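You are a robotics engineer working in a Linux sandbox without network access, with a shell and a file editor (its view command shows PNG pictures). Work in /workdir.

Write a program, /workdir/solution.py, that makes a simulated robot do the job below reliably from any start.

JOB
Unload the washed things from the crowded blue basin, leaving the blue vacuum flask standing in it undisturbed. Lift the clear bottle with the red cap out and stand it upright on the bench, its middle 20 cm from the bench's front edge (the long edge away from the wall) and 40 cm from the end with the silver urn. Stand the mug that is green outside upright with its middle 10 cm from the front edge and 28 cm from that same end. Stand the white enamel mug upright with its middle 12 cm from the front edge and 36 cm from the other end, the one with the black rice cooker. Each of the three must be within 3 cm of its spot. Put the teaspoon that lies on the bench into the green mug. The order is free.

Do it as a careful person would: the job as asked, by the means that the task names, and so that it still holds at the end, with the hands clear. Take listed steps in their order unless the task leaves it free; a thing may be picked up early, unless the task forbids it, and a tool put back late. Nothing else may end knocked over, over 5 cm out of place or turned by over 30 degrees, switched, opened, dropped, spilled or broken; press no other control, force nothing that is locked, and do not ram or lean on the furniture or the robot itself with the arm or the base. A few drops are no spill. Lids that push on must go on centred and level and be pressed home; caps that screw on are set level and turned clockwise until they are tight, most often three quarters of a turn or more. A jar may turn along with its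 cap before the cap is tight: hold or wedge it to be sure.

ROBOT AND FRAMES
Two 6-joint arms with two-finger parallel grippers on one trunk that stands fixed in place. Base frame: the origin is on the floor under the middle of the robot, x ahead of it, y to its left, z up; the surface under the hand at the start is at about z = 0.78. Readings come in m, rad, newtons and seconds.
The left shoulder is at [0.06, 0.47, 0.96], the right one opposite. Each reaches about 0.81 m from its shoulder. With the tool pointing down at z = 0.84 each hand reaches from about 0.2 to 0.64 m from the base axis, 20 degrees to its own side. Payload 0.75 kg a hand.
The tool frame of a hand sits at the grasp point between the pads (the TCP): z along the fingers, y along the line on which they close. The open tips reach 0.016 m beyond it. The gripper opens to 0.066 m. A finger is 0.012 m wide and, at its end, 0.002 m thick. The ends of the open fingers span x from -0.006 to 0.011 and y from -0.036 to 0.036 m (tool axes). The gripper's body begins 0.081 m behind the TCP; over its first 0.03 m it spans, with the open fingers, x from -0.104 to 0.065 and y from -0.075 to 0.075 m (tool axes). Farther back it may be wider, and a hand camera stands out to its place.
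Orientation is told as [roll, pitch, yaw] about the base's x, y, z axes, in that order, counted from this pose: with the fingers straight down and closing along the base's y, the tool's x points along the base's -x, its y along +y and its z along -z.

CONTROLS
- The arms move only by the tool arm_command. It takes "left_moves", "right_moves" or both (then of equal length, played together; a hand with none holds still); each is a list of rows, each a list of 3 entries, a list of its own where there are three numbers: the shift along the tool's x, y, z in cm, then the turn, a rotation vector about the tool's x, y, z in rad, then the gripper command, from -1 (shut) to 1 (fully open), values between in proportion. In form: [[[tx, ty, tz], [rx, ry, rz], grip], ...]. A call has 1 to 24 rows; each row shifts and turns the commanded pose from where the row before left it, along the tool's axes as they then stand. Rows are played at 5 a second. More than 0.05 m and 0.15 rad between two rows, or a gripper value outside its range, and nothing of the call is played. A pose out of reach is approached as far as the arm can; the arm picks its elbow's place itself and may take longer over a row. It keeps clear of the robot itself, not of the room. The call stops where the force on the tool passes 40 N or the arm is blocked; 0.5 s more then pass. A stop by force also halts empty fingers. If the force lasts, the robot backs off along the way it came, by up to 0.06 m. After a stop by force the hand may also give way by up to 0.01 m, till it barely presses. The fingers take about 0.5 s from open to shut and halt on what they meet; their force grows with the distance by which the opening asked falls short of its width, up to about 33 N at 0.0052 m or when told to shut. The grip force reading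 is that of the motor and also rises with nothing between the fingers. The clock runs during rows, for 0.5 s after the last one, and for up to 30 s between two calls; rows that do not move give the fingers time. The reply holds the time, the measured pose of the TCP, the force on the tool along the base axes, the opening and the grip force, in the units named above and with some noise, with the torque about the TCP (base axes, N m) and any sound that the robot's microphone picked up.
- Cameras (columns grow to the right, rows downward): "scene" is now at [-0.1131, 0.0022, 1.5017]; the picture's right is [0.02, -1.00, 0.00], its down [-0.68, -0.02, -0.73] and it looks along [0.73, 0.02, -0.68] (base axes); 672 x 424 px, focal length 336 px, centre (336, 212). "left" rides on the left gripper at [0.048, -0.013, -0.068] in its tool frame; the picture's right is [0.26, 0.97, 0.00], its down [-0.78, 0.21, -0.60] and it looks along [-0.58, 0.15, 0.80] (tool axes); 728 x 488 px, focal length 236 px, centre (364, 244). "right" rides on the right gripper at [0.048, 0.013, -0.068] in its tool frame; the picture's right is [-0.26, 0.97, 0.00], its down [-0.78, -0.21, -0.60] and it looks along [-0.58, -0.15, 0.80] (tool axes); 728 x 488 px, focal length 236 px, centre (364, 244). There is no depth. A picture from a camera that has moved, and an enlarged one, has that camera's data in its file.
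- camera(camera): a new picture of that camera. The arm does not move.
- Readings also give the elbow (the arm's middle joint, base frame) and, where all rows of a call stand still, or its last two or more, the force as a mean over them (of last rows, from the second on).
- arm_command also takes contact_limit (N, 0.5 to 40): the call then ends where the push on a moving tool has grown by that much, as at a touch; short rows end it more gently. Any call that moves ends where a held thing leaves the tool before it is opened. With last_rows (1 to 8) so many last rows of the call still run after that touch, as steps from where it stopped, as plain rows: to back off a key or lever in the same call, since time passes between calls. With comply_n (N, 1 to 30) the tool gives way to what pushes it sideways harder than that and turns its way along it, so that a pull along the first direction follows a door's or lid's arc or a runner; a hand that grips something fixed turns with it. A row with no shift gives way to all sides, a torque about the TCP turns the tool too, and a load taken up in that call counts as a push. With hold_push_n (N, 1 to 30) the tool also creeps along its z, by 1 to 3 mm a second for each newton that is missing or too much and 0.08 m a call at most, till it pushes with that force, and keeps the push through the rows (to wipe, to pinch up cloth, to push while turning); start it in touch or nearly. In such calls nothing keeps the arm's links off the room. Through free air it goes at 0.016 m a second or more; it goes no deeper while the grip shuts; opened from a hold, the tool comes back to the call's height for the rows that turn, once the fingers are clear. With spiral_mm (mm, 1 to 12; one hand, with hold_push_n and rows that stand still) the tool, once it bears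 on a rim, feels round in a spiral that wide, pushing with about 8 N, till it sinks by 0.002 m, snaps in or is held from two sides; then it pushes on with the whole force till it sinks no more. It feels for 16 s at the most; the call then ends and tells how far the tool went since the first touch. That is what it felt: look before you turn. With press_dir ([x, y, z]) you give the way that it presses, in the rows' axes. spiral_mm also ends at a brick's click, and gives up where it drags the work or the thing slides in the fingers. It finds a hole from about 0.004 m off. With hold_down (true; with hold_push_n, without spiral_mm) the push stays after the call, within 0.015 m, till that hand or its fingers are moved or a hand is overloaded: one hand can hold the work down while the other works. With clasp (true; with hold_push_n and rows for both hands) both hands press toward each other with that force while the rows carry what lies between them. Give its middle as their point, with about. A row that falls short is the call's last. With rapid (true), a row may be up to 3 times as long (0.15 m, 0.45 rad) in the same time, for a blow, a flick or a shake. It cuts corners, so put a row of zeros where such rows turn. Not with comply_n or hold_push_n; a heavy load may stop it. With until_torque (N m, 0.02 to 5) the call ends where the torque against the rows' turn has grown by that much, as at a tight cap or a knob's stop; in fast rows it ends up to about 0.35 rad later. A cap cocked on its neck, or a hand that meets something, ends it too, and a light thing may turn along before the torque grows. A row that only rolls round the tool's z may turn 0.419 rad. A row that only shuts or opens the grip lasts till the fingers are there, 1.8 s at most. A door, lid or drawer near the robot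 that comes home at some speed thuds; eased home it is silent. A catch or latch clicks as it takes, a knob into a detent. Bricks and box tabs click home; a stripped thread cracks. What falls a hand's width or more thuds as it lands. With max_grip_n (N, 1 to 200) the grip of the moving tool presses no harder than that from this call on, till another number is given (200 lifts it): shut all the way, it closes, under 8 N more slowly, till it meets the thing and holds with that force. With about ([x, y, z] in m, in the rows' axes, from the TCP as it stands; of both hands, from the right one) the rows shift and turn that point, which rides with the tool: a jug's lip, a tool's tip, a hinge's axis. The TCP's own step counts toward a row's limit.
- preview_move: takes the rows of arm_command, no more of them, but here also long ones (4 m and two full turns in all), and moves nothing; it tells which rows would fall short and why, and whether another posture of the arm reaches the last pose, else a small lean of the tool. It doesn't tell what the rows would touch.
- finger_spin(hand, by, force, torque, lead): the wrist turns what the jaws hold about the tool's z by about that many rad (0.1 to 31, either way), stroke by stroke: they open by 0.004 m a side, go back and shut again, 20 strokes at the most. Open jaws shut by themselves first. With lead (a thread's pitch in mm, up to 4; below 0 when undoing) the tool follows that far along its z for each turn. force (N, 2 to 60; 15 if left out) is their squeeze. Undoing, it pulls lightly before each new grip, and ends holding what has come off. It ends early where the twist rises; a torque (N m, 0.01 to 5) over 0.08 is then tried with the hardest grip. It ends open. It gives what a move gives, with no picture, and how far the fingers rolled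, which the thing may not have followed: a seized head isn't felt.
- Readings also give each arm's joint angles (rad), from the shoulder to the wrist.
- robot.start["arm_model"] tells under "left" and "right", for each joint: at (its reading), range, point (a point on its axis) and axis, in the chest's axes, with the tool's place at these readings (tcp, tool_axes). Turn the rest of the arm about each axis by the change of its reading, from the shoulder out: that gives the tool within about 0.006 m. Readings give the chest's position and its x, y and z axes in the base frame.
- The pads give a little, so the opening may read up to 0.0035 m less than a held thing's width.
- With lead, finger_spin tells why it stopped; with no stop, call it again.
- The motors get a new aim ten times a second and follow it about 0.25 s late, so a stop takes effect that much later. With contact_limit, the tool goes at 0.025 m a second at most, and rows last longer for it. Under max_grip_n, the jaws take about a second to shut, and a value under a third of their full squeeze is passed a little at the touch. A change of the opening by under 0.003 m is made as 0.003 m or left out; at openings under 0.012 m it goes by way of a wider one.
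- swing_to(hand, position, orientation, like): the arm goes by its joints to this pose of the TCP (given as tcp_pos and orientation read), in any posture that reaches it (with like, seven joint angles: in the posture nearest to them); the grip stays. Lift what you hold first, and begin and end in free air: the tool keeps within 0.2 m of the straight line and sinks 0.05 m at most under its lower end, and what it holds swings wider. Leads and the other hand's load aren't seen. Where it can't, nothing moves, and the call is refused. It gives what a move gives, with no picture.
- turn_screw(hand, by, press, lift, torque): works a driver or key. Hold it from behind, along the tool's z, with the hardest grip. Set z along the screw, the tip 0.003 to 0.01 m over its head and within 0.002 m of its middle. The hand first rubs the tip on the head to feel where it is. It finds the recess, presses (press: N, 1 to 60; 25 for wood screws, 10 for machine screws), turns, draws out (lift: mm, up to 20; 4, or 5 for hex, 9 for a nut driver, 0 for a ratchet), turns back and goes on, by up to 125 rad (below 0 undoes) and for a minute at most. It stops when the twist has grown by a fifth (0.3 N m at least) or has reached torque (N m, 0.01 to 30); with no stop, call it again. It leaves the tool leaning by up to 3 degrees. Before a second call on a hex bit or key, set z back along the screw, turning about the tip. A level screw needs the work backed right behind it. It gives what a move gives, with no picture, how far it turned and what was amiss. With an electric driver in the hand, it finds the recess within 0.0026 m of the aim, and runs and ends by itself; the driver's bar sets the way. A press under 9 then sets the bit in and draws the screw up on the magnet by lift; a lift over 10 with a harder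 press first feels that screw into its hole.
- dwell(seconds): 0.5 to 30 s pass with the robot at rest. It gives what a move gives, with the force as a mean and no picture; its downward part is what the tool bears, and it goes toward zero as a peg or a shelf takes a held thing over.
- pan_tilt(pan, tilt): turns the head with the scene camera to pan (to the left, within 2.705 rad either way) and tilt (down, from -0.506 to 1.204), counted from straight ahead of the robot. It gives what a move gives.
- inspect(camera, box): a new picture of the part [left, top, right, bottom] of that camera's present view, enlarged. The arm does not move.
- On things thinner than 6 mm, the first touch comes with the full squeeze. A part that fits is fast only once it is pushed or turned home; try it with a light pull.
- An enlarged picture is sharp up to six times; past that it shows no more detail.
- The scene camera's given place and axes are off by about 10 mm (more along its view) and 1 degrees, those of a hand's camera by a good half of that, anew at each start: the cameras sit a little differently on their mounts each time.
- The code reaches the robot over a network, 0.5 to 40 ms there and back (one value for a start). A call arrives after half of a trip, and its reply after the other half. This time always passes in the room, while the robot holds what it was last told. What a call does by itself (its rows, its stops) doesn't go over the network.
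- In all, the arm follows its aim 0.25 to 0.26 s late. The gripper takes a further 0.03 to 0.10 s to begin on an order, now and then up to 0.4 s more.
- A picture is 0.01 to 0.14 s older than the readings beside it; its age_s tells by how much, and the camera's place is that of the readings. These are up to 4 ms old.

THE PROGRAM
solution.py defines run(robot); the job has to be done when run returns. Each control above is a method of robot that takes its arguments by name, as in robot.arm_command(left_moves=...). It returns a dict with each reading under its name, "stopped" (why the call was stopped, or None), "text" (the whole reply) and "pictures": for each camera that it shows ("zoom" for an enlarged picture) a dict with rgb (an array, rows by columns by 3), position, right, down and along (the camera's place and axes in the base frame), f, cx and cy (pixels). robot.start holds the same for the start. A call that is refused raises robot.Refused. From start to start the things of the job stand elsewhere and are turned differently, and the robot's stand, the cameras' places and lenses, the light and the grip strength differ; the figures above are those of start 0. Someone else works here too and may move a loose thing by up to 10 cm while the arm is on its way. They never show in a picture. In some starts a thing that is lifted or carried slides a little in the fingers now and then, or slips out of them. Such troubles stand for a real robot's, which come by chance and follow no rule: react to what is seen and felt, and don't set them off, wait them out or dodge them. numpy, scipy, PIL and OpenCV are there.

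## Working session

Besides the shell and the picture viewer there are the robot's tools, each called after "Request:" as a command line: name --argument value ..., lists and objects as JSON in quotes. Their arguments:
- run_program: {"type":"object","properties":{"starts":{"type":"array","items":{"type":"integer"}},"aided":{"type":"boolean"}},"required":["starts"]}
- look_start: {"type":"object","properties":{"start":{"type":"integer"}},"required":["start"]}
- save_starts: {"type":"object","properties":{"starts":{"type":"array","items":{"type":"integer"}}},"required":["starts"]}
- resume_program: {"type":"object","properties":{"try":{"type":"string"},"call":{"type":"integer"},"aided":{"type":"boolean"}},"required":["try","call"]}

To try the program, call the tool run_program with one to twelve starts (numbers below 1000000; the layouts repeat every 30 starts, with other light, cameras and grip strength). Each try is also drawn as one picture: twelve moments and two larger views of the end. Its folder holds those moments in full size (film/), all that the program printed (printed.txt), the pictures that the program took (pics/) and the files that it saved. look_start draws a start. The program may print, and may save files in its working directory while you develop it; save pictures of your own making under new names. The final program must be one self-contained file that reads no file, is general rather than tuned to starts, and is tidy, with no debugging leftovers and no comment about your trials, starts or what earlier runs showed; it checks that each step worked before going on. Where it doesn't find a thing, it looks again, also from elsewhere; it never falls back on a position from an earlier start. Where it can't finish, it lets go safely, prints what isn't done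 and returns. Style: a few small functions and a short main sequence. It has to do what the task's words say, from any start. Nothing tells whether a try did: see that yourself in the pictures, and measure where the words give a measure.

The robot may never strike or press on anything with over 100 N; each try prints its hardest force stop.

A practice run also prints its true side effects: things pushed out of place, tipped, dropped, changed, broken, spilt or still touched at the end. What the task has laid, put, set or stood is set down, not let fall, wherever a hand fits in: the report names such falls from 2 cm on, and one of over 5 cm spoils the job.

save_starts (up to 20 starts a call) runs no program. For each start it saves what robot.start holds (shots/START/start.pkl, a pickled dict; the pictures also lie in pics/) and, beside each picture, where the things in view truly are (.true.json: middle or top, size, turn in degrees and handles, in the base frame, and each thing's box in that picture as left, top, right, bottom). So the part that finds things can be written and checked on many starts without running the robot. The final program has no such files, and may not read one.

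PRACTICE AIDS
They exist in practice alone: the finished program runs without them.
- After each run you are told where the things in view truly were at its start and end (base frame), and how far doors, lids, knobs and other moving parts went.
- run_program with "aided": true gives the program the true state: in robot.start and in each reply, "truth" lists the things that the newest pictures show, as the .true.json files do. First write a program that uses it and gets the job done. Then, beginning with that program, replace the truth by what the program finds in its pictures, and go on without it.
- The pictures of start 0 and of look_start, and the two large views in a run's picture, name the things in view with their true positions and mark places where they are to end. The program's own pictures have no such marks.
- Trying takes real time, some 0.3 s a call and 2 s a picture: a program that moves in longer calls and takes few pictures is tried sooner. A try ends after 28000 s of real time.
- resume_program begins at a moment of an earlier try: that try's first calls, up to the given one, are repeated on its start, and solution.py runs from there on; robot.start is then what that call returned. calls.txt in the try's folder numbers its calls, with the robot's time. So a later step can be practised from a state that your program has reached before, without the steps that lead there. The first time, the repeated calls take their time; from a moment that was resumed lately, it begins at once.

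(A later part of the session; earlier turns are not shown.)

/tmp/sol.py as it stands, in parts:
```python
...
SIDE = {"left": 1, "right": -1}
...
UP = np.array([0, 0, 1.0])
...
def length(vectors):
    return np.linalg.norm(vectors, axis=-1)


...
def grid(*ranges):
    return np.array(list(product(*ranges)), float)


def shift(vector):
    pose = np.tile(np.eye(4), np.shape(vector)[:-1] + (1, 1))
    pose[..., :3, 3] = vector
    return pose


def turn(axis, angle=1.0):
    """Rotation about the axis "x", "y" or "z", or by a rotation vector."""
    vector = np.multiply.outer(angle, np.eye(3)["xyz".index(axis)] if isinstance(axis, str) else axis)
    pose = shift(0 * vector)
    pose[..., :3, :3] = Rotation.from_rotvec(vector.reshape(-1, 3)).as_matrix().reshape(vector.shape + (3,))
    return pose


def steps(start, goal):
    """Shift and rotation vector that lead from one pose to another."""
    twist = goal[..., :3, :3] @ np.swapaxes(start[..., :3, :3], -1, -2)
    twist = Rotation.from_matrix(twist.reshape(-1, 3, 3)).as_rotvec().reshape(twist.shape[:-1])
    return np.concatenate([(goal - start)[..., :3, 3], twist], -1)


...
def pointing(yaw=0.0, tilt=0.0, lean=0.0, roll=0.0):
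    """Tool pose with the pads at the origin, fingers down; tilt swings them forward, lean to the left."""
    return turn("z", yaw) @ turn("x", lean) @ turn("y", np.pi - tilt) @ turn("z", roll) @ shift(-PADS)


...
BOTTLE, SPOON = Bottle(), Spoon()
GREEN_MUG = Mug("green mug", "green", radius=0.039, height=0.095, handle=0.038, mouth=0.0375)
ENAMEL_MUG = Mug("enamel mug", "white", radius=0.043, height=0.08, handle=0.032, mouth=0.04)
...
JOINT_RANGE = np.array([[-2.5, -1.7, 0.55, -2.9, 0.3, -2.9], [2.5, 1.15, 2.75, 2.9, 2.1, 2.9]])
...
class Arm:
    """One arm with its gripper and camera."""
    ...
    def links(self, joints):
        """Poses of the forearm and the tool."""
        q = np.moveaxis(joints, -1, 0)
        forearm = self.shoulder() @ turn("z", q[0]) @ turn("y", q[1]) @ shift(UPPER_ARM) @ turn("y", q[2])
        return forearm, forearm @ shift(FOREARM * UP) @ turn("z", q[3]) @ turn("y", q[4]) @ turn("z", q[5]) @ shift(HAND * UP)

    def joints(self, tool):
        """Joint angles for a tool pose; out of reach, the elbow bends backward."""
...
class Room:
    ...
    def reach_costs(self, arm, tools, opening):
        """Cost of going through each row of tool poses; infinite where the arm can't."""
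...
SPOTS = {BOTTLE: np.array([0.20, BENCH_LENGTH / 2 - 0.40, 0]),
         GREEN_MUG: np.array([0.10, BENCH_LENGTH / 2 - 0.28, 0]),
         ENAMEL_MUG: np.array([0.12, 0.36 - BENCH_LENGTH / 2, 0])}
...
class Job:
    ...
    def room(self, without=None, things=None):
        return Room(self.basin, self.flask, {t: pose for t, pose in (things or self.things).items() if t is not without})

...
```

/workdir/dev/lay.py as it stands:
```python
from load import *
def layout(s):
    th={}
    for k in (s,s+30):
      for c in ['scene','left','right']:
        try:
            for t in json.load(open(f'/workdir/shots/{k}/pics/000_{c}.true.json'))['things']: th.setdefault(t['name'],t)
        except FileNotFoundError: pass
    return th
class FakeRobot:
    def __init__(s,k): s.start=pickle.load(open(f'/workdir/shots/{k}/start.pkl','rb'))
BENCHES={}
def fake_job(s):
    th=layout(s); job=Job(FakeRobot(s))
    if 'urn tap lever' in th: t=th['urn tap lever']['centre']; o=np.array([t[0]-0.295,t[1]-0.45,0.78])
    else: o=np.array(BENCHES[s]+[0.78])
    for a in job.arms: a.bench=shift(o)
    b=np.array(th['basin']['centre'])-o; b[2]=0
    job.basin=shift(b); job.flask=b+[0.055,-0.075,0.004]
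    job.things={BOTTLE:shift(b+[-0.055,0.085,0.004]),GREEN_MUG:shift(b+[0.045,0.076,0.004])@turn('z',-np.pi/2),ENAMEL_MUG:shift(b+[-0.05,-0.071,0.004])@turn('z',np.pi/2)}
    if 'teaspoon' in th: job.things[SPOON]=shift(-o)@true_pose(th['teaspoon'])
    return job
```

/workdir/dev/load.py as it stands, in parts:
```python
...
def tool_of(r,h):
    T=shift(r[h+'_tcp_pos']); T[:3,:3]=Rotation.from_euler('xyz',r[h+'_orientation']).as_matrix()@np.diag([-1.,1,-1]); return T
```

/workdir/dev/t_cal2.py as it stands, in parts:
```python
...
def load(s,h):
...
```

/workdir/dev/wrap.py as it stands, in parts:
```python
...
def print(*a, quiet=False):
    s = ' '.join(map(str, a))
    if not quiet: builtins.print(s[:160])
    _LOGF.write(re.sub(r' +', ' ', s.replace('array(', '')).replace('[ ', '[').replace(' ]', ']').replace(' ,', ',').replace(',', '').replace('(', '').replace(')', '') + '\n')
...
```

```bash
cd /workdir && cat src/6_main.py; cat dev/wrap.py; cat dev/exp3.py; cat dev/t_cal2.py
```

```text
# ---------------------------------------------------------------- the job

SPOTS = {BOTTLE: np.array([0.20, BENCH_LENGTH / 2 - 0.40, 0]),
         GREEN_MUG: np.array([0.10, BENCH_LENGTH / 2 - 0.28, 0]),
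         ENAMEL_MUG: np.array([0.12, 0.36 - BENCH_LENGTH / 2, 0])}
ORDER = BOTTLE, GREEN_MUG, SPOON, ENAMEL_MUG
NEAR_ENOUGH = 0.024  # the 3 cm that are allowed, less what the camera may be off by
AWKWARD = 0.045  # a move that costs more is worth a stopover
AREAS = (np.array([0.17, 0.36, 0]), 0.25), (np.array([0.18, 0, 0]), 0.19), (np.array([0.17, -0.3, 0]), 0.19)
YAWS = turn("z", np.radians(np.arange(0, 360, 15)))


class Job:
    def __init__(self, robot):
        self.robot, self.arms = robot, [Arm(robot, hand) for hand in SIDE]
        self.things, self.felt = {}, {}  # poses by the scene camera, and where a hand's camera disagreed
        self.spoon_in_mug = False

    def prepare(self):
        """Raise the hands out of the view, calibrate the cameras and find the bench."""
        for arm in self.arms:
            arm.anchor()
            start, rest = arm.joints(np.array([arm.tool(), arm.rest()]))
            way = make_interp_spline([0, 0.2, 1], [start, start - [0, 0.25, 0, 0, 0, 0], rest], k=1)
            arm.follow(arm.links(way(np.linspace(0, 1, 100)))[1])
            arm.calibrate()
        self.robot.pan_tilt(pan=-0.05, tilt=0.85)
        picture = self.robot.camera(camera="scene")["pictures"]["scene"]
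        bench, self.frame = fit_bench(picture)
        self.beige = beige_of(picture)
        self.scene = View(picture, self.beige, self.frame)
        for arm in self.arms:
            arm.bench = bench

    def zoom(self, middle, half):
        corners = self.scene.project(middle + np.concatenate([ring(half + 0.05, 0), ring(half * 0.6, 0.28)]))
        box = np.clip([corners.min(0), corners.max(0)], 0, self.scene.grey.shape[::-1])
        picture = self.robot.inspect(camera="scene", box=np.int32(box).ravel().tolist())["pictures"]["zoom"]
        return View(picture, self.beige, self.frame)

    def survey(self):
        """Find everything anew with the scene camera."""
        views = [self.zoom(*area) for area in AREAS]
        self.basin = find_basin(views[1])
        self.flask = find_flask(views[1], self.basin)
        self.things = {}
        for thing in ORDER:
            floors = 0, BASIN_FLOOR, 0
            finds = [thing.find(view, middle + floor * UP, half) for view, (middle, half), floor in zip(views, AREAS, floors)]
            score, pose = max(finds, key=lambda find: find[0])
            if score > (0.6 if thing is SPOON else 0.4):
                self.things[thing] = pose
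        self.spoon_in_mug = self.spoon_in_mug and SPOON not in self.things

    def room(self, without=None, things=None):
        return Room(self.basin, self.flask, {t: pose for t, pose in (things or self.things).items() if t is not without})

    def done(self, thing):
        if thing is SPOON:
            return self.spoon_in_mug
        return thing in self.things and length(carry(self.things[thing], thing.middles) - SPOTS[thing]).max() < NEAR_ENOUGH

    def plan(self, thing, pose, things):
        """The best move that brings a thing from pose to where it belongs, among these things."""
        room = self.room(thing, things)
        if thing is SPOON:
            leans = shift([0.004, 0, 0.013]) @ turn("y", np.radians([76, 86])) @ shift([-0.07, 0, -0.005])
            places, costs, drop = things[GREEN_MUG] @ (YAWS[:, None] @ leans).reshape(-1, 4, 4), np.zeros(1), 0.12
        else:
            aside = np.concatenate([np.zeros((1, 3)), ring(0.008, 0, 8)])
            places = shift(SPOTS[thing] + aside)[:, None] @ YAWS @ shift(-thing.middles.mean(0))
            costs = 0.6 * length(aside)[:, None] + room.place_costs(thing, places)
            if thing is GREEN_MUG and SPOON in things:  # the handle had better point away from the spoon
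                costs += 0.008 * (1 + YAWS[:, :3, 0] @ unit(things[SPOON][:3, 3] - SPOTS[thing]))
            places, costs, drop = places[costs.argmin(0), range(len(YAWS))], costs.min(0), 0.04
        return best_move(self.arms, room, thing, pose, places, costs, drop)

    def stopover(self, thing, things):
        """A move to a free place from which the thing can be taken on well, once the others stand as given."""
        room, pose = self.room(thing, things), self.things[thing]
        if thing is SPOON:
            spots = grid((0.085,), (0.23, 0.53), (0,))
        else:
            spots = carry(self.basin, grid((-0.03,), (0.06 * np.sign(SPOTS[thing][1]),), (BASIN_FLOOR,)))
        places = (shift(spots)[:, None] @ YAWS[::3]).reshape(-1, 4, 4)
        costs = room.place_costs(thing, places) + [self.plan(thing, place, things).cost for place in places]
        return best_move(self.arms, self.room(thing), thing, pose, places, costs, 0.04)

    def next_move(self):
        """The next thing to move, and how. A spoon that would get boxed in is laid aside first."""
        thing = next(thing for thing in ORDER if not self.done(thing))
        if thing not in self.things:
            raise Trouble(f"the {thing.name} is not in sight")
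        if SPOON in self.things and thing in ORDER[:2]:
            later = {**self.things, **{t: shift(SPOTS[t]) @ turn("z", np.pi / 2) for t in ORDER[:2] if not self.done(t)}}
            direct = self.plan(SPOON, self.things[SPOON], later)
            if direct.cost > AWKWARD and (move := self.stopover(SPOON, later)).cost < direct.cost:
                return move
        direct = self.plan(thing, self.things[thing], self.things)
        if direct.cost > 2 * AWKWARD and (move := self.stopover(thing, self.things)).cost < direct.cost:
            return move
        return direct

    def approach(self, move):
        """Close in on the thing by stages, and at each one see where it is now."""
        arm, thing = move.arm, move.thing
        pose = self.things[thing]
        for stage in range(len(thing.standoffs)):
            arm.go(stops(thing, pose @ move.before)[stage], within=0.006 if stage == 0 else 0.003)
            score, seen = thing.find(arm.look(), pose[:3, 3], 0.04, close=True)
            if score < 0.4:
                raise Trouble(f"the {arm.hand} hand does not see the {thing.name} where it was")
            error = (seen - pose)[:3, 3] * [1, 1, 0]
            earlier = self.felt.pop(thing, None)
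            if length(error) > 0.012 and (earlier is None or length((earlier - pose)[:2, 3]) > 0.006):
                self.felt[thing] = pose
                raise Trouble(f"the {arm.hand} hand sees the {thing.name} {length(error) * 100:.1f} cm from where it was")
            for each in self.arms:
                each.bench = each.bench @ shift(error)
            pose = shift(-error) @ seen if thing is SPOON else shift((seen - pose)[2, 3] * UP) @ pose
        return pose

    def carry_out(self, move):
        arm, thing = move.arm, move.thing
        pose, put = self.things[thing], move.place @ move.after
        way_there = route(arm, self.room(), arm.tool(), stops(thing, pose @ move.before)[0], thing.opening)
        way_over = route(arm, self.room(thing), backed(pose @ move.before, *thing.lift), shift(move.drop * UP) @ put,
                         thing.held_width[1], carry(inv(move.after), thing.shape))
        arm.grip(thing.opening)
        arm.follow(way_there)
        pose = self.approach(move)
        if thing is SPOON:
            arm.go(shift(0.008 * UP) @ pose @ move.before)
            arm.touch_down(0.035)
            arm.go(backed(arm.tool(), 0.002, 0), within=0.001)
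        else:
            arm.go(pose @ move.before)
        arm.grip(0)
        if not arm.holds(thing):
            raise Trouble(f"the fingers missed the {thing.name}")
        arm.go(way_over[0], within=0.006)
        arm.follow(way_over, pace=0.025)
        arm.go(way_over[-1], within=0.005)
        if not arm.holds(thing):
            raise Trouble(f"the {thing.name} has left the fingers")
        if move.drop < 0.1:
            arm.go(shift(0.012 * UP) @ put)
            arm.touch_down(0.045)
            self.things[thing] = move.place
        else:
            arm.go(put)
            self.spoon_in_mug = True
        arm.grip(thing.opening)

    def withdraw(self, move):
        arm, thing = move.arm, move.thing
        arm.grip(thing.opening)
        for stop in stops(thing, arm.tool())[1::-1]:
            arm.go(stop, within=0.012)
        arm.follow(route(arm, self.room(), arm.tool(), arm.rest(), arm.opening))

    def step(self):
        move = self.next_move()
        if move is NO_MOVE:
            raise Trouble("no hand can take the next thing")
        try:
            self.carry_out(move)
        finally:
            self.withdraw(move)


def run(robot):
    job = Job(robot)
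    job.prepare()
    for _ in range(12):
        try:
            job.survey()
            if all(job.done(thing) for thing in ORDER):
                return
            job.step()
        except Trouble as trouble:
            print(trouble)
    print("Not done:", ", ".join(thing.name for thing in ORDER if not job.done(thing)))


# ================================================================ development only
import pickle, time, traceback
np.set_printoptions(precision=3, suppress=True, linewidth=200, legacy='1.25')
import builtins, re
_LOGF = open('log.txt', 'w', buffering=1)
def print(*a, quiet=False):
    s = ' '.join(map(str, a))
    if not quiet: builtins.print(s[:160])
    _LOGF.write(re.sub(r' +', ' ', s.replace('array(', '')).replace('[ ', '[').replace(' ]', ']').replace(' ,', ',').replace(',', '').replace('(', '').replace(')', '') + '\n')
TN = {'water bottle': BOTTLE, 'mug': GREEN_MUG, 'enamel mug': ENAMEL_MUG, 'teaspoon': SPOON}
TRUTH, VIEWS, STATE = {}, [], {'n': 0, 't': 0}


def _true(thing):
    t = TRUTH.get(next(k for k, v in TN.items() if v is thing))
    if t is None or 'urn tap lever' not in TRUTH: return None
    c = np.array(t['centre']); a = np.radians(t['yaw']); c[2] = t['foot_top_z'][0]
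    if 'mug' in t['name']: c = c - np.array([np.cos(a), np.sin(a), 0]) * (t['size'][0] - t['size'][1]) / 2
    l = TRUTH['urn tap lever']['centre']
    return (c - [l[0] - 0.295, l[1] - 0.45, 0.78]).round(3), t['yaw'], t['tilt']


def _p(T): return None if T is None else (T[:3, 3].round(3), round(np.degrees(np.arctan2(T[1, 0], T[0, 0]))))


class Spy:
    def __init__(s, robot): s.r = robot; s.start = robot.start; s.Refused = robot.Refused
    def __getattr__(s, name):
        def call(**kw):
            r = getattr(s.r, name)(**kw); STATE['n'] += 1; STATE['t'] = r.get('t', STATE['t'])
            for t in r.get('truth') or []: TRUTH[t['name']] = t
            if r.get('pictures'): STATE['pic'] = list(r['pictures'].values())[0]
            if name in ('arm_command', 'swing_to'):
                extra = [l for l in r['text'].split('\n') if not l.startswith(('left_', 'right_', 'chest', 'stops so', 'head', 't:', 'left joints', 'right joints'))]
                if extra: print('   #%d' % STATE['n'], name, extra, quiet=True)
            return r
        return call


def _wrap(owner, name, after):
    f = getattr(owner, name) if not isinstance(owner, dict) else owner[name]
    def g(*a, **k):
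        t0 = time.process_time(); r = f(*a, **k); after(r, time.process_time() - t0, *a, **k); return r
    owner.__setitem__(name, g) if isinstance(owner, dict) else setattr(owner, name, g)


def _log(*a): print('#%d' % STATE['n'], *a, quiet=True)
def _view(r, dt, s, picture, beige=1.0, frame=np.eye(4)):
    s.index = len(VIEWS)
    VIEWS.append((STATE['n'], {**picture, 'rgb': cv2.imencode('.png', picture['rgb'])[1]}, beige, frame, dict(TRUTH), [(a.tool(), a.opening) for a in STATE.get('arms', [])]))
_wrap(View, '__init__', _view)
_wrap(Job, '__init__', lambda r, dt, s, robot: STATE.update(arms=s.arms))
def _find(r, dt, s, view, near, half, close=False):
    if close or r[0] > 0.35: _log('  v%d' % view.index, 'CLOSE' if close else 'find', s.name, round(r[0], 2), _p(r[1]), 'true', _true(s))
for _c in (Bottle, Mug, Spoon): _wrap(_c, 'find', _find)
def _m(m):
    if m.arm is None: return 'NO_MOVE'
    return '%s %s cost %.3f grip %s z%s y%s place %s' % (m.thing.name, m.arm.hand, m.cost, m.before[:3, 3].round(3), m.before[:3, 2].round(2), m.before[:3, 1].round(2), _p(m.place))
_wrap(Job, 'next_move', lambda r, dt, s: _log('MOVE', _m(r), 'cpu %.1f' % dt))
_wrap(globals(), 'route', lambda r, dt, arm, room, a, b, opening, load=np.zeros((0, 3)): _log('  route gap %.3f strain %.2f top %.2f cpu %.1f' % (room.arm_gaps(arm, arm.joints(r), opening, load).min(), strain(arm.joints(r)).max(), r[:, 2, 3].max(), dt)))
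_wrap(Arm, 'go', lambda r, dt, s, goal, **k: _log('   go', goal[:3, 3], 'err', (steps(goal, s.tool()) * [1000, 1000, 1000, 57, 57, 57]).round(1), 'op', s.reply[s.hand + '_opening']))
_wrap(Arm, 'touch_down', lambda r, dt, s, *a, **k: _log('   touch', r, s.tool()[:3, 3], s.reply[s.hand + '_wrist_force']))
_td = Arm.touch_down
def _td2(s, *a, **k):
    STATE['td'] = []; r = _td(s, *a, **k); _log('   steps', STATE.pop('td')); return r
Arm.touch_down = _td2
_wrap(Arm, 'play', lambda r, dt, s, c: STATE.get('td', []).append('%.1f/%.0f' % (s.tool()[2, 3] * 1000, s.reply[s.hand + '_wrist_force'][2])))
_wrap(Arm, 'grip', lambda r, dt, s, o: _log('   grip', o, s.reply[s.hand + '_opening'], s.reply[s.hand + '_wrist_force']))
_run = run


def run(robot):
    try: _run(Spy(robot))
    except Exception: traceback.print_exc(); print(traceback.format_exc()); raise
    finally:
        _log('END cpu %.0f t %.0f' % (time.process_time(), STATE['t'])); pickle.dump(VIEWS, open('views.pkl', 'wb'))


def run(robot):
    import pickle
    job = Job(robot); job.prepare(); job.survey(); room = job.room(); rng = np.random.default_rng(1)
    T = {t['name']: t for t in robot.camera(camera='scene')['truth']}
    cap = job.things[BOTTLE][:3, 3] + 0.2 * UP; out = []
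    for arm, count in zip(job.arms, (26, 14)):
        side = SIDE[arm.hand]; n = 6000
        P = rng.uniform([-0.02, -0.1, 0.07], [0.25, 0.55, 0.4], (n, 3)) * [1, side, 1]
        tools = shift(P) @ pointing(rng.uniform(-np.pi, np.pi, n), rng.uniform(0, 1.3, n), 0.0, rng.uniform(-np.pi, np.pi, n))
        q = arm.joints(tools)
        c = (inv(tools) @ np.append(cap, 1))[:, :3] - [0.048, -0.013 * side, -0.068]
        c = c @ np.array([[0.26 * side, 0.97, 0], [-0.78, 0.21 * side, -0.6], [-0.58, 0.15 * side, 0.8]]).T
        u, v = c[:, 0] / c[:, 2], c[:, 1] / c[:, 2]
        ok = (strain(q) == 0) & (q[:, 2] > 0.75) & (c[:, 2] > 0.1) & (np.abs(u) < 1.0) & (v > -0.85) & (v < -0.3) & (length(P - cap) > 0.16)
        tools, q = tools[ok], q[ok]
        ok = room.arm_gaps(arm, q, 0.066).min(1) > 0.055
        tools, q = list(tools[ok][:count]), None
        while tools:
            k = np.argmin([length(arm.joints(t) - arm.joints(arm.tool())) for t in tools]); goal = tools.pop(k)
            try: arm.follow(route(arm, room, arm.tool(), goal, 0.066))
            except Trouble as e: print(e); continue
            r = robot.camera(camera=arm.hand); p = r['pictures'][arm.hand]
            for t in r['truth']: T[t['name']] = t
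            red = blobs(View(p, arm.beige).red, 15)
            out.append(dict(hand=arm.hand, reply={k: v for k, v in arm.reply.items() if k != 'pictures'}, command=arm.command, mount=arm.mount, red=red[:4], cam={k: v for k, v in p.items() if k != 'rgb'}, bottle=T['water bottle']['centre']))
        arm.follow(route(arm, room, arm.tool(), arm.rest(), 0.066))
    pickle.dump((out, job.arms[0].bench, cap, T), open('cal.pkl', 'wb'))
from lay import *
def load(s,h):
    out,bench,cap,T=pickle.load(open(f'/workdir/runs/010_start{s}/cal.pkl','rb'))
    arm=Arm(FakeRobot(0),h); D=[]
    for o in out:
        if o['hand']!=h or not o['red']: continue
        tool=tool_of(o['reply'],h); c=o['cam']; C=shift(c['position']); C[:3,:3]=np.column_stack([c[k] for k in('right','down','along')])
        E=shift(o['mount'])@inv(tool)@C; X=np.array(o['bottle'])+[0,0,0.096]
        l=(inv(tool@E)@np.append(X,1))[:3]; cen=np.array([c['cx'],c['cy']])-0.5; u=cen+c['f']*l[:2]/l[2]
        b=min(o['red'],key=lambda b:length(b.mean(0)-u))
        if length(b.mean(0)-u)>45: continue
        q=arm.joints(tool); D.append((q,E,(b.mean(0)-cen)/c['f'],X,np.sign(arm.joints(o['command'])-q),l[2]))
    return arm,[np.array(x) for x in zip(*D)],bench,cap
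if __name__=='__main__':
  for s in (5,7,3):
    for h in SIDE:
        arm,(Q,E,U,X,S,Z),bench,cap=load(s,h)
        # gravity torque proxies: height change of hand COM per joint
        def hz(Q):
            f,t=arm.links(Q); return 0.7*(t@[-0.015,0,-0.11,1])[:,2]+0.8*(f@[0,0,0.2,1])[:,2]+0.7*f[:,2,3]
        G=np.stack([(hz(Q+1e-4*np.eye(6)[k])-hz(Q))/1e-4*9.8 for k in range(6)],1)
        def res(p,mode):
            q=Q+p[:6]
            if 'g' in mode: q=q-p[12:18]*G
            if 'b' in mode: q=q-p[18:24]*np.tanh(G/0.05)
            if 's' in mode: q=q-p[24:30]*S
            C=arm.links(q)[1]@E@turn(p[6:9])@shift(p[9:12]); l=(inv(C)@np.append(X[0],1))[:,:3]
            return np.concatenate([((l[:,:2]/l[:,2:]*(1+p[30])-U)*Z[:,None]).ravel()/0.001,p[:6]/0.05,p[6:9]/0.01,p[9:12]/0.001,p[12:]/0.03])
        print(s,h,len(Q),'raw rms',res(np.zeros(31),'')[:2*len(Q)].std().round(1))
        for mode in ('','g','gb','gs'):
            f=least_squares(res,np.zeros(31),args=(mode,),loss='soft_l1',x_scale=0.01); r=f.fun[:2*len(Q)]; d=np.degrees(f.x).round(1)
            print('  ',mode.ljust(3),'rms %.1f med %.1f'%(r.std(),np.median(np.abs(r))),d[:6],d[6:9],'f',f.x[30].round(3),*([d[12:18]] if 'g' in mode else []),*([d[18:24]] if 'b' in mode else []),*([d[24:30]] if 's' in mode else []))
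```

```bash
cd /workdir && cat dev/lay.py dev/views.py dev/sv.py dev/load.py dev/t_plan2.py dev/mont.py; cd dev && python t_cal2.py
```

```text
from load import *
def layout(s):
    th={}
    for k in (s,s+30):
      for c in ['scene','left','right']:
        try:
            for t in json.load(open(f'/workdir/shots/{k}/pics/000_{c}.true.json'))['things']: th.setdefault(t['name'],t)
        except FileNotFoundError: pass
    return th
class FakeRobot:
    def __init__(s,k): s.start=pickle.load(open(f'/workdir/shots/{k}/start.pkl','rb'))
BENCHES={}
def fake_job(s):
    th=layout(s); job=Job(FakeRobot(s))
    if 'urn tap lever' in th: t=th['urn tap lever']['centre']; o=np.array([t[0]-0.295,t[1]-0.45,0.78])
    else: o=np.array(BENCHES[s]+[0.78])
    for a in job.arms: a.bench=shift(o)
    b=np.array(th['basin']['centre'])-o; b[2]=0
    job.basin=shift(b); job.flask=b+[0.055,-0.075,0.004]
    job.things={BOTTLE:shift(b+[-0.055,0.085,0.004]),GREEN_MUG:shift(b+[0.045,0.076,0.004])@turn('z',-np.pi/2),ENAMEL_MUG:shift(b+[-0.05,-0.071,0.004])@turn('z',np.pi/2)}
    if 'teaspoon' in th: job.things[SPOON]=shift(-o)@true_pose(th['teaspoon'])
    return job
from load import *
def views(run):
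    return pickle.load(open(f'/workdir/runs/{run}/views.pkl','rb'))
def pic(e): return {**e[1],'rgb':cv2.imdecode(e[1]['rgb'],1)}
def view(e): return View(pic(e),e[2],e[3])
def truth(e,name):
    T=e[4]; l=T['urn tap lever']['centre']; return shift(-np.array([l[0]-0.295,l[1]-0.45,0.78]))@true_pose(T[name])
from views import *
ims=[]; cols,scale=int(sys.argv[1]),float(sys.argv[2])
for a in sys.argv[3:]:
    if 'start' in a: V=views(a); run=a; continue
    im=pic(V[int(a)])['rgb'][...,::-1].copy(); k=min(728/im.shape[1],488/im.shape[0]); print(im.shape,end=' ')
    im=cv2.resize(im,None,fx=k,fy=k,interpolation=cv2.INTER_AREA)
    cv2.putText(im,f'{run[9:]} v{a} #{V[int(a)][0]}',(5,25),0,0.8,(0,255,255),2); ims.append(im)
mont(ims,'/tmp/m.png',cols,scale)
import glob,pickle,time,json,sys
_src=''.join(open(f).read() for f in sorted(glob.glob('/workdir/src/*.py')))
open('/tmp/sol.py','w').write(_src)
exec(compile(_src,'/tmp/sol.py','exec'))
from mont import mont
np.set_printoptions(precision=3,suppress=True,linewidth=200,legacy='1.25')
TN={'water bottle':BOTTLE,'mug':GREEN_MUG,'enamel mug':ENAMEL_MUG,'teaspoon':SPOON}
def true_pose(t):
    c=np.array(t['centre']); a=np.radians(t['yaw']); c[2]=t['foot_top_z'][0]
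    if 'mug' in t['name']: c=c-np.array([np.cos(a),np.sin(a),0])*(t['size'][0]-t['size'][1])/2
    return shift(c)@turn('z',a)
def yaw_of(T): return np.degrees(np.arctan2(T[1,0],T[0,0]))
def diff(A,B): return ((A-B)[:3,3]*1000).round(1), round((yaw_of(A)-yaw_of(B)+180)%360-180)
def tool_of(r,h):
    T=shift(r[h+'_tcp_pos']); T[:3,:3]=Rotation.from_euler('xyz',r[h+'_orientation']).as_matrix()@np.diag([-1.,1,-1]); return T
from lay import *
def desc(job,m):
    if m.arm is None: return 'NO_MOVE'
    T=job.things[m.thing]@m.before; room=job.room(m.thing)
    e,e2=[room.arm_gaps(m.arm,m.arm.joints(stops(m.thing,X)),m.thing.opening).min() for X in (T,m.place@m.after)]
    return '%s %s sc%3.0f e%2.0f/%2.0f x%3.0f t%2.0f l%3.0f c%d %s %4.0f'%(m.thing.name[:3],m.arm.hand[0],m.cost*1000,e*1000,e2*1000,m.before[0,3]*1000,np.degrees(np.arccos(min(1,-T[2,2]))),np.degrees(np.arcsin(T[2,1])),T[2,0]<0,m.place[:2,3].round(2),yaw_of(m.place))
ROUTE='r' in sys.argv[1]
for s in map(int,sys.argv[2:]):
    job=fake_job(s); print('layout',s,job.arms[0].bench[:2,3],SPOON in job.things and (job.things[SPOON][:2,3],round(yaw_of(job.things[SPOON]))))
    if SPOON not in job.things: job.spoon_in_mug=True
    for i in range(7):
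        if all(job.done(t) for t in ORDER): break
        t0=time.time(); m=job.next_move(); print('  ',desc(job,m),end=' ')
        if m.arm is None: print(); break
        if ROUTE:
            arm,thing,pose=m.arm,m.thing,job.things[m.thing]; t0=time.time()
            for room,a,b,o,l in [(job.room(),arm.rest(),stops(thing,pose@m.before)[0],thing.opening,np.zeros((0,3))),(job.room(thing),backed(pose@m.before,*thing.lift),shift(m.drop*UP)@m.place@m.after,0.01,carry(inv(m.after),thing.shape))]:
                try: r=route(arm,room,a,b,o,l); q=arm.joints(r); print('|%2.0f %.1f %.2f'%(room.arm_gaps(arm,q,o,l).min()*1000,length(np.diff(q,axis=0)).sum(),r[:,2,3].max()),end=' ')
                except Trouble as e: print('| FAIL',end=' ')
            pass
        print()
        job.things[m.thing]=m.place
        if m.drop>0.1: job.spoon_in_mug=True; del job.things[SPOON]
import sys,cv2,numpy as np
def mont(files,out,cols=3,scale=1.0):
    ims=[cv2.imread(f) if isinstance(f,str) else f for f in files]
    h=max(i.shape[0] for i in ims);w=max(i.shape[1] for i in ims)
    rows=(len(ims)+cols-1)//cols
    M=np.zeros((rows*h,cols*w,3),np.uint8)
    for k,i in enumerate(ims):
        M[k//cols*h:k//cols*h+i.shape[0],k%cols*w:k%cols*w+i.shape[1]]=i
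    if scale!=1: M=cv2.resize(M,None,fx=scale,fy=scale,interpolation=cv2.INTER_AREA)
    cv2.imwrite(out,M)
if __name__=='__main__':
    mont(sys.argv[4:],sys.argv[1],int(sys.argv[2]),float(sys.argv[3]))
5 left 25 raw rms 17.8
       rms 0.8 med 0.5 [ 1.5 -0.  -0.1 -2.2  2.2 -2.9] [0.3 0.4 0.2] f 0.0
   g   rms 0.6 med 0.4 [ 1.5  0.4 -0.2 -2.2  2.3 -2.9] [0.3 0.4 0.2] f -0.003 [-0.  -0.1 -0.  -0.1 -0.3  0.3]
   gb  rms 0.6 med 0.4 [ 1.5  0.1 -0.2 -2.1  2.3 -2.9] [0.3 0.3 0.2] f 0.003 [ 0.  -0.1 -0.  -0.1 -0.3 -0. ] [-0.   0.4 -0.1 -0.  -0.  -0. ]
   gs  rms 0.6 med 0.4 [ 1.5  0.5 -0.6 -2.1  2.3 -2.9] [0.4 0.3 0.2] f 0.001 [-0.  -0.1  0.1 -0.2 -0.4  0.4] [-0.  -0.  -0.   0.1 -0.   0.1]
5 right 14 raw rms 28.6
       rms 0.6 med 0.3 [-1.1 -0.1  0.   4.  -1.   1.4] [0.3 0.1 0.4] f 0.002
   g   rms 0.4 med 0.3 [-1.1 -0.8 -0.7  4.1 -1.2  1.5] [0.3 0.1 0.3] f 0.004 [-0.   0.1  0.3  0.2 -0.3 -0.3]
   gb  rms 0.4 med 0.2 [-1.1 -0.6 -0.6  4.1 -1.1  1.6] [0.3 0.1 0.2] f 0.004 [ 0.   0.1  0.3  0.4 -0.5 -0. ] [ 0.  -0.2 -0.2 -0.   0.1 -0.1]
   gs  rms 0.3 med 0.2 [-1.1 -0.6 -0.6  4.1 -1.2  1.5] [0.3 0.1 0.3] f 0.004 [ 0.   0.1  0.3  0.4 -0.3 -0. ] [-0.  -0.  -0.  -0.1 -0.  -0. ]
7 left 23 raw rms 23.1
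       rms 2.6 med 0.8 [-0.9  0.4 -0.4  3.8  1.2 -0.3] [0.8 0.  0. ] f 0.008
   g   rms 2.3 med 0.6 [-0.9  1.2 -1.9  3.9  1.4 -0.4] [ 0.7 -0.  -0. ] f 0.005 [ 0.  -0.1  0.3 -0.2 -0.5  1. ]
   gb  rms 2.1 med 0.6 [-1.   1.4 -1.7  3.9  1.4 -0.5] [ 0.6 -0.  -0.1] f 0.004 [-0.  -0.1  0.4  0.3 -0.5  0. ] [-0.  -0.2 -0.5 -0.2 -0.   0.4]
   gs  rms 2.1 med 0.7 [-0.9  0.9 -2.4  3.8  1.3 -0.4] [ 0.7 -0.  -0. ] f 0.006 [-0.  -0.1  0.5  0.1 -0.5  1.8] [ 0.   0.1  0.  -0.1 -0.1  0. ]
7 right 14 raw rms 16.9
       rms 0.9 med 0.4 [ 0.3  0.2 -0.   1.1 -2.3  0.6] [-0.   0.2  0.4] f -0.001
   g   rms 0.5 med 0.3 [ 0.3 -0.  -0.1  1.2 -2.4  0.9] [0.1 0.2 0.4] f -0.001 [ 0.  -0.   0.1  0.7 -0.4 -1. ]
   gb  rms 0.5 med 0.3 [ 0.3 -0.1 -0.3  1.2 -2.3  1.1] [0.  0.2 0.2] f -0.001 [-0.   0.   0.1  0.5 -0.7 -0.3] [ 0.  -0.  -0.1  0.   0.1 -0.2]
   gs  rms 0.4 med 0.3 [ 0.3 -0.2  0.2  1.3 -2.5  0.8] [0.  0.3 0.3] f -0.002 [-0.  -0.   0.1  0.8 -0.5 -0.9] [-0.  -0.1  0.  -0.1  0.  -0.2]
3 left 25 raw rms 17.0
       rms 1.0 med 0.5 [-0.9  0.2 -0.   2.9  0.1 -2.2] [ 0.4  0.  -0. ] f -0.006
   g   rms 0.8 med 0.3 [-0.9  0.6 -0.6  3.1  0.1 -2.2] [ 0.3  0.  -0.1] f -0.006 [-0.  -0.   0.1 -0.5 -0.4  1. ]
   gb  rms 0.8 med 0.4 [-0.9  0.4 -0.7  3.1  0.1 -2.2] [ 0.3  0.  -0.1] f -0.007 [ 0.  -0.   0.2 -0.3 -0.4  0.2] [-0.   0.2 -0.2 -0.1 -0.   0.1]
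   gs  rms 0.7 med 0.3 [-0.9  0.7 -0.7  3.1  0.1 -2.2] [ 0.3  0.  -0.1] f -0.006 [ 0.  -0.   0.1 -0.4 -0.4  0.5] [ 0. -0.  0. -0.  0.  0.]
3 right 14 raw rms 16.3
       rms 0.6 med 0.3 [-1.5  0.  -0.5  2.3  2.6 -0.3] [0.2 0.1 0.2] f 0.002
   g   rms 0.5 med 0.3 [-1.4  0.7 -0.8  2.2  2.7 -0.2] [0.1 0.1 0.2] f -0.001 [ 0.  -0.1  0.  -0.1 -0.3  0.1]
   gb  rms 0.4 med 0.2 [-1.4  0.5 -0.6  2.2  2.7 -0.2] [0.1 0.1 0.2] f -0.002 [-0.  -0.1  0.  -0.3 -0.6 -0.2] [ 0.   0.2 -0.2  0.   0.1  0.1]
   gs  rms 0.4 med 0.3 [-1.5 -0.3 -1.1  2.2  2.6  0.1] [0.1 0.1 0.2] f 0.001 [ 0.   0.1  0.2 -0.3 -0.6  0.1] [-0.   0.1 -0.1  0.   0.   0.2]
```

View /workdir/start0/pics/000_scene.png

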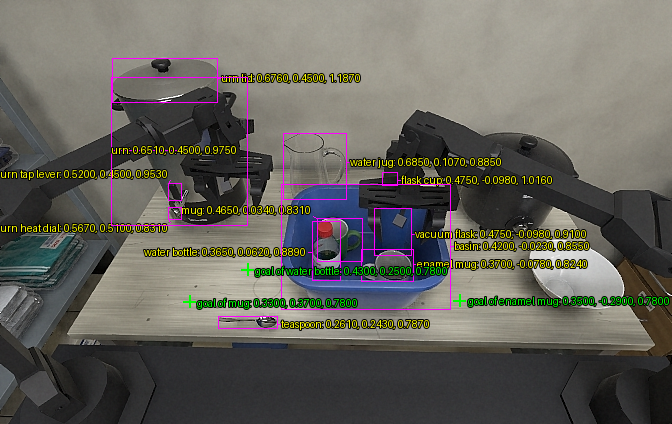

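```bash
cd /workdir/dev && sed -i 's/^BENCHES={}/BENCHES={15:[.275,-.1],17:[.325,0.],24:[.275,-.1],25:[.275,0.],27:[.325,-.05]}/' lay.py && cat > t_des.py <<'EOF'
from lay import *
def design(job,arm,n,mode):
    cap=job.things[BOTTLE][:3,3]+0.2*UP
    if mode==0: c=grid(range(-180,180,45),(20,55,85),range(-150,151,60),(0,),(-0.07,0.07),(-0.16,))
    if mode==1: c=grid(range(-180,180,30),(15,50,85),range(-150,151,60),(0,),(-0.06,0.06),(-0.12,-0.24))
    if mode==2: c=grid(range(-180,180,30),(15,50,85),range(-150,151,60),(0,),(-0.1,0.1),(-0.14,))
    if mode==3: c=grid(range(-180,180,30),(15,50,85),range(-150,151,60),(0,),(-0.12,0,0.12),(-0.14,-0.26))
    yaw,tilt,roll=np.radians(c[:,:3]).T
    tools=shift(cap)@pointing(yaw,tilt,0*yaw,roll)@shift(c[:,3:])
    tools=tools[job.room().reach_costs(arm,tools[:,None],0.066)<0.001]
    q=arm.joints(tools); ch=[0]
    while len(ch)<n: ch.append(length((q[:,None]-q[ch])*W).min(1).argmax())
    return len(tools),q[ch],cap
def jac(f,n=18): return np.stack([(f(1e-5*np.eye(n)[k])-f(np.zeros(n))).ravel()/1e-5 for k in range(n)],1)
def model(arm,q,p): return shift(p[9:12])@arm.links(q+p[:6])[1]
prior=np.r_[np.radians([1.2,.5,.5,3,2,2,.4,.4,.4]),.005,.011,.001,.0007,.0007,.0007,.0015,.0015,.001]
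JOINT_RANGE[0,2]=.7
for W in (np.ones(6),np.array([4,2,2,1,2,1])):
 for mode in range(4):
  for n in (7,10):
    out=[]
    for s in (0,3,7,9):
        job=fake_job(s)
        for arm in job.arms:
            m,q,cap=design(job,arm,n,mode); side=SIDE[arm.hand]
            def obs(p):
                l=(inv(model(arm,q,p)@shift([.048,-.013*side,-.068]+p[12:15])@turn(p[6:9]))@np.append(cap+p[15:18],1))[:,:3]
                return l/length(l)[:,None]*0.22
            J=jac(obs)/0.0009; C=inv(J.T@J+np.diag(prior**-2.))
            P=[job.things[GREEN_MUG if side>0 else ENAMEL_MUG][:3,3]+.09*UP,SPOTS[GREEN_MUG if side>0 else ENAMEL_MUG]+.09*UP]
            w=arm.joints(np.array([shift(x)@pointing(y,.3) for x in P for y in (-1,0,1)]))
            K=jac(lambda p:model(arm,w,p)[:,:3,3]); e=np.sqrt(np.diag(K@C@K.T).reshape(2,-1,3).sum(2).mean(1))
            out.append('%d:%.1f/%.1f'%(m,*e*1000))
    print(W[0],mode,n,*out)
EOF
python t_des.py; cat > t_fric2.py <<'EOF'
from lay import *
for s in (5,7,3):
    out,bench,cap,T=pickle.load(open(f'/workdir/runs/010_start{s}/cal.pkl','rb'))
    for h in SIDE:
        arm=Arm(FakeRobot(0),h); tau=[]
        for o in out:
            if o['hand']!=h: continue
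            r=o['reply']; t=tool_of(r,h); q=arm.joints(t); J=steps(arm.links(q)[1],arm.links(q+1e-5*np.eye(6))[1])/1e-5
            tau.append(J@np.r_[r[h+'_wrist_force'],r[h+'_ft_torque']])
        tau=np.array(tau); print(s,h,tau.min(0).round(1),tau.max(0).round(1))
EOF
python t_fric2.py; grep -n -i "force\b\|stopped" ../runs/009_start3/log.txt | head -12 | cut -c1-260
```

```text
1.0 0 7 78:3.0/3.8 42:3.1/3.9 52:3.7/4.5 46:3.3/4.3 60:3.1/3.7 53:2.8/3.8 63:3.8/4.1 28:3.2/4.1
1.0 0 10 78:2.9/3.8 42:2.8/3.8 52:2.9/3.7 46:2.8/3.8 60:2.9/3.6 53:2.7/3.8 63:3.1/3.6 28:2.9/3.9
1.0 1 7 195:3.4/3.9 97:4.3/4.7 134:3.5/4.1 111:3.6/4.4 150:3.5/3.9 121:3.1/4.1 175:3.4/3.7 78:3.3/4.2
1.0 1 10 195:2.9/3.7 97:3.0/3.8 134:2.7/3.6 111:3.0/3.9 150:2.9/3.6 121:2.7/3.8 175:3.1/3.6 78:3.1/4.0
1.0 2 7 116:3.1/3.9 54:2.8/3.7 75:2.9/3.7 60:2.9/3.8 88:3.3/3.9 66:2.8/3.8 102:3.5/3.9 30:3.2/4.1
1.0 2 10 116:3.0/3.8 54:2.7/3.7 75:2.7/3.6 60:2.7/3.7 88:2.9/3.6 66:2.6/3.7 102:3.0/3.6 30:3.0/3.9
1.0 3 7 288:3.8/4.2 164:3.5/4.2 211:3.0/3.8 180:3.1/3.9 224:3.6/4.1 183:3.1/4.0 273:3.4/3.7 125:4.2/4.8
1.0 3 10 288:3.0/3.8 164:2.9/3.7 211:2.8/3.6 180:2.9/3.8 224:3.0/3.6 183:2.8/3.8 273:3.0/3.5 125:3.2/4.1
4 0 7 78:3.4/4.1 42:2.8/3.7 52:3.0/3.8 46:3.3/4.2 60:3.1/3.7 53:2.8/3.8 63:4.0/4.4 28:3.1/4.1
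4 0 10 78:3.1/3.8 42:2.7/3.6 52:2.8/3.6 46:2.8/3.9 60:2.9/3.6 53:2.7/3.8 63:3.1/3.6 28:2.8/3.8
4 1 7 195:3.4/4.1 97:3.0/3.8 134:3.0/3.7 111:2.9/3.8 150:2.9/3.6 121:2.9/3.9 175:3.1/3.6 78:2.9/3.9
4 1 10 195:2.9/3.8 97:2.7/3.6 134:2.7/3.6 111:2.8/3.8 150:2.7/3.5 121:2.8/3.8 175:3.0/3.6 78:2.8/3.8
4 2 7 116:3.1/3.9 54:3.0/3.9 75:2.8/3.6 60:2.9/3.8 88:2.9/3.6 66:3.0/4.0 102:3.0/3.6 30:2.9/3.9
4 2 10 116:2.9/3.8 54:2.8/3.8 75:2.7/3.6 60:2.7/3.7 88:2.8/3.6 66:2.7/3.7 102:2.9/3.5 30:2.7/3.8
4 3 7 288:3.4/4.1 164:3.1/3.9 211:3.0/3.7 180:3.1/3.9 224:3.1/3.7 183:3.4/4.3 273:3.3/3.7 125:4.2/4.9
4 3 10 288:2.9/3.8 164:2.8/3.7 211:2.8/3.6 180:2.8/3.8 224:2.9/3.6 183:3.0/4.0 273:3.0/3.5 125:3.2/4.0
5 left [-3.  -2.3 -4.6 -1.3 -3.7 -0.1] [2.6 2.7 6.  1.4 4.7 0.1]
5 right [-1.7 -2.1 -3.7 -1.5 -2.  -0.1] [2.3 3.6 6.2 1.1 4.1 0. ]
7 left [-3.2 -2.9 -5.1 -1.  -4.5 -0.1] [2.9 2.  6.1 1.5 4.8 0.1]
7 right [-2.1 -2.4 -4.2 -1.5 -2.7 -0.1] [2.8 4.1 5.2 1.1 3.  0.1]
3 left [-3.3 -2.7 -4.5 -1.2 -4.3 -0.1] [3.7 3.  5.6 0.9 5.4 0.2]
3 right [-2.6 -1.4 -5.2 -1.3 -3.5 -0.1] [3.3 3.4 5.9 1.  4.1 0.1]
51: #66 arm_command ['stopped in row 10 left hand: the force on the tool passed its limit at 40 N the readings are from after the stop; the commanded pose is now the measured one']
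56:the left arm stopped in row 10 left hand: the force on the tool passed its limit at 40 N the readings are from after the stop; the commanded pose is now the measured one
77: #87 arm_command ['stopped in row 11 left hand: the force on the tool passed its limit at 40 N the readings are from after the stop; the commanded pose is now the measured one']
82:the left arm stopped in row 11 left hand: the force on the tool passed its limit at 40 N the readings are from after the stop; the commanded pose is now the measured one
102: #109 arm_command ['stopped in row 2 left hand: the force on the tool passed its limit at 40 N the readings are from after the stop; the commanded pose is now the measured one']
107:the left arm stopped in row 2 left hand: the force on the tool passed its limit at 40 N the readings are from after the stop; the commanded pose is now the measured one
154: #162 arm_command ['stopped in row 2 left hand: the force on the tool passed its limit at 40 N the readings are from after the stop; the commanded pose is now the measured one']
159:the left arm stopped in row 2 left hand: the force on the tool passed its limit at 40 N the readings are from after the stop; the commanded pose is now the measured one
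177: #187 arm_command ['stopped in row 3 left hand: the force on the tool passed its limit at 40 N the readings are from after the stop; the commanded pose is now the measured one']
182:the left arm stopped in row 3 left hand: the force on the tool passed its limit at 40 N the readings are from after the stop; the commanded pose is now the measured one
202: #210 arm_command ['stopped in row 13 left hand: the force on the tool passed its limit at 40 N the readings are from after the stop; the commanded pose is now the measured one']
207:the left arm stopped in row 13 left hand: the force on the tool passed its limit at 40 N the readings are from after the stop; the commanded pose is now the measured one
```

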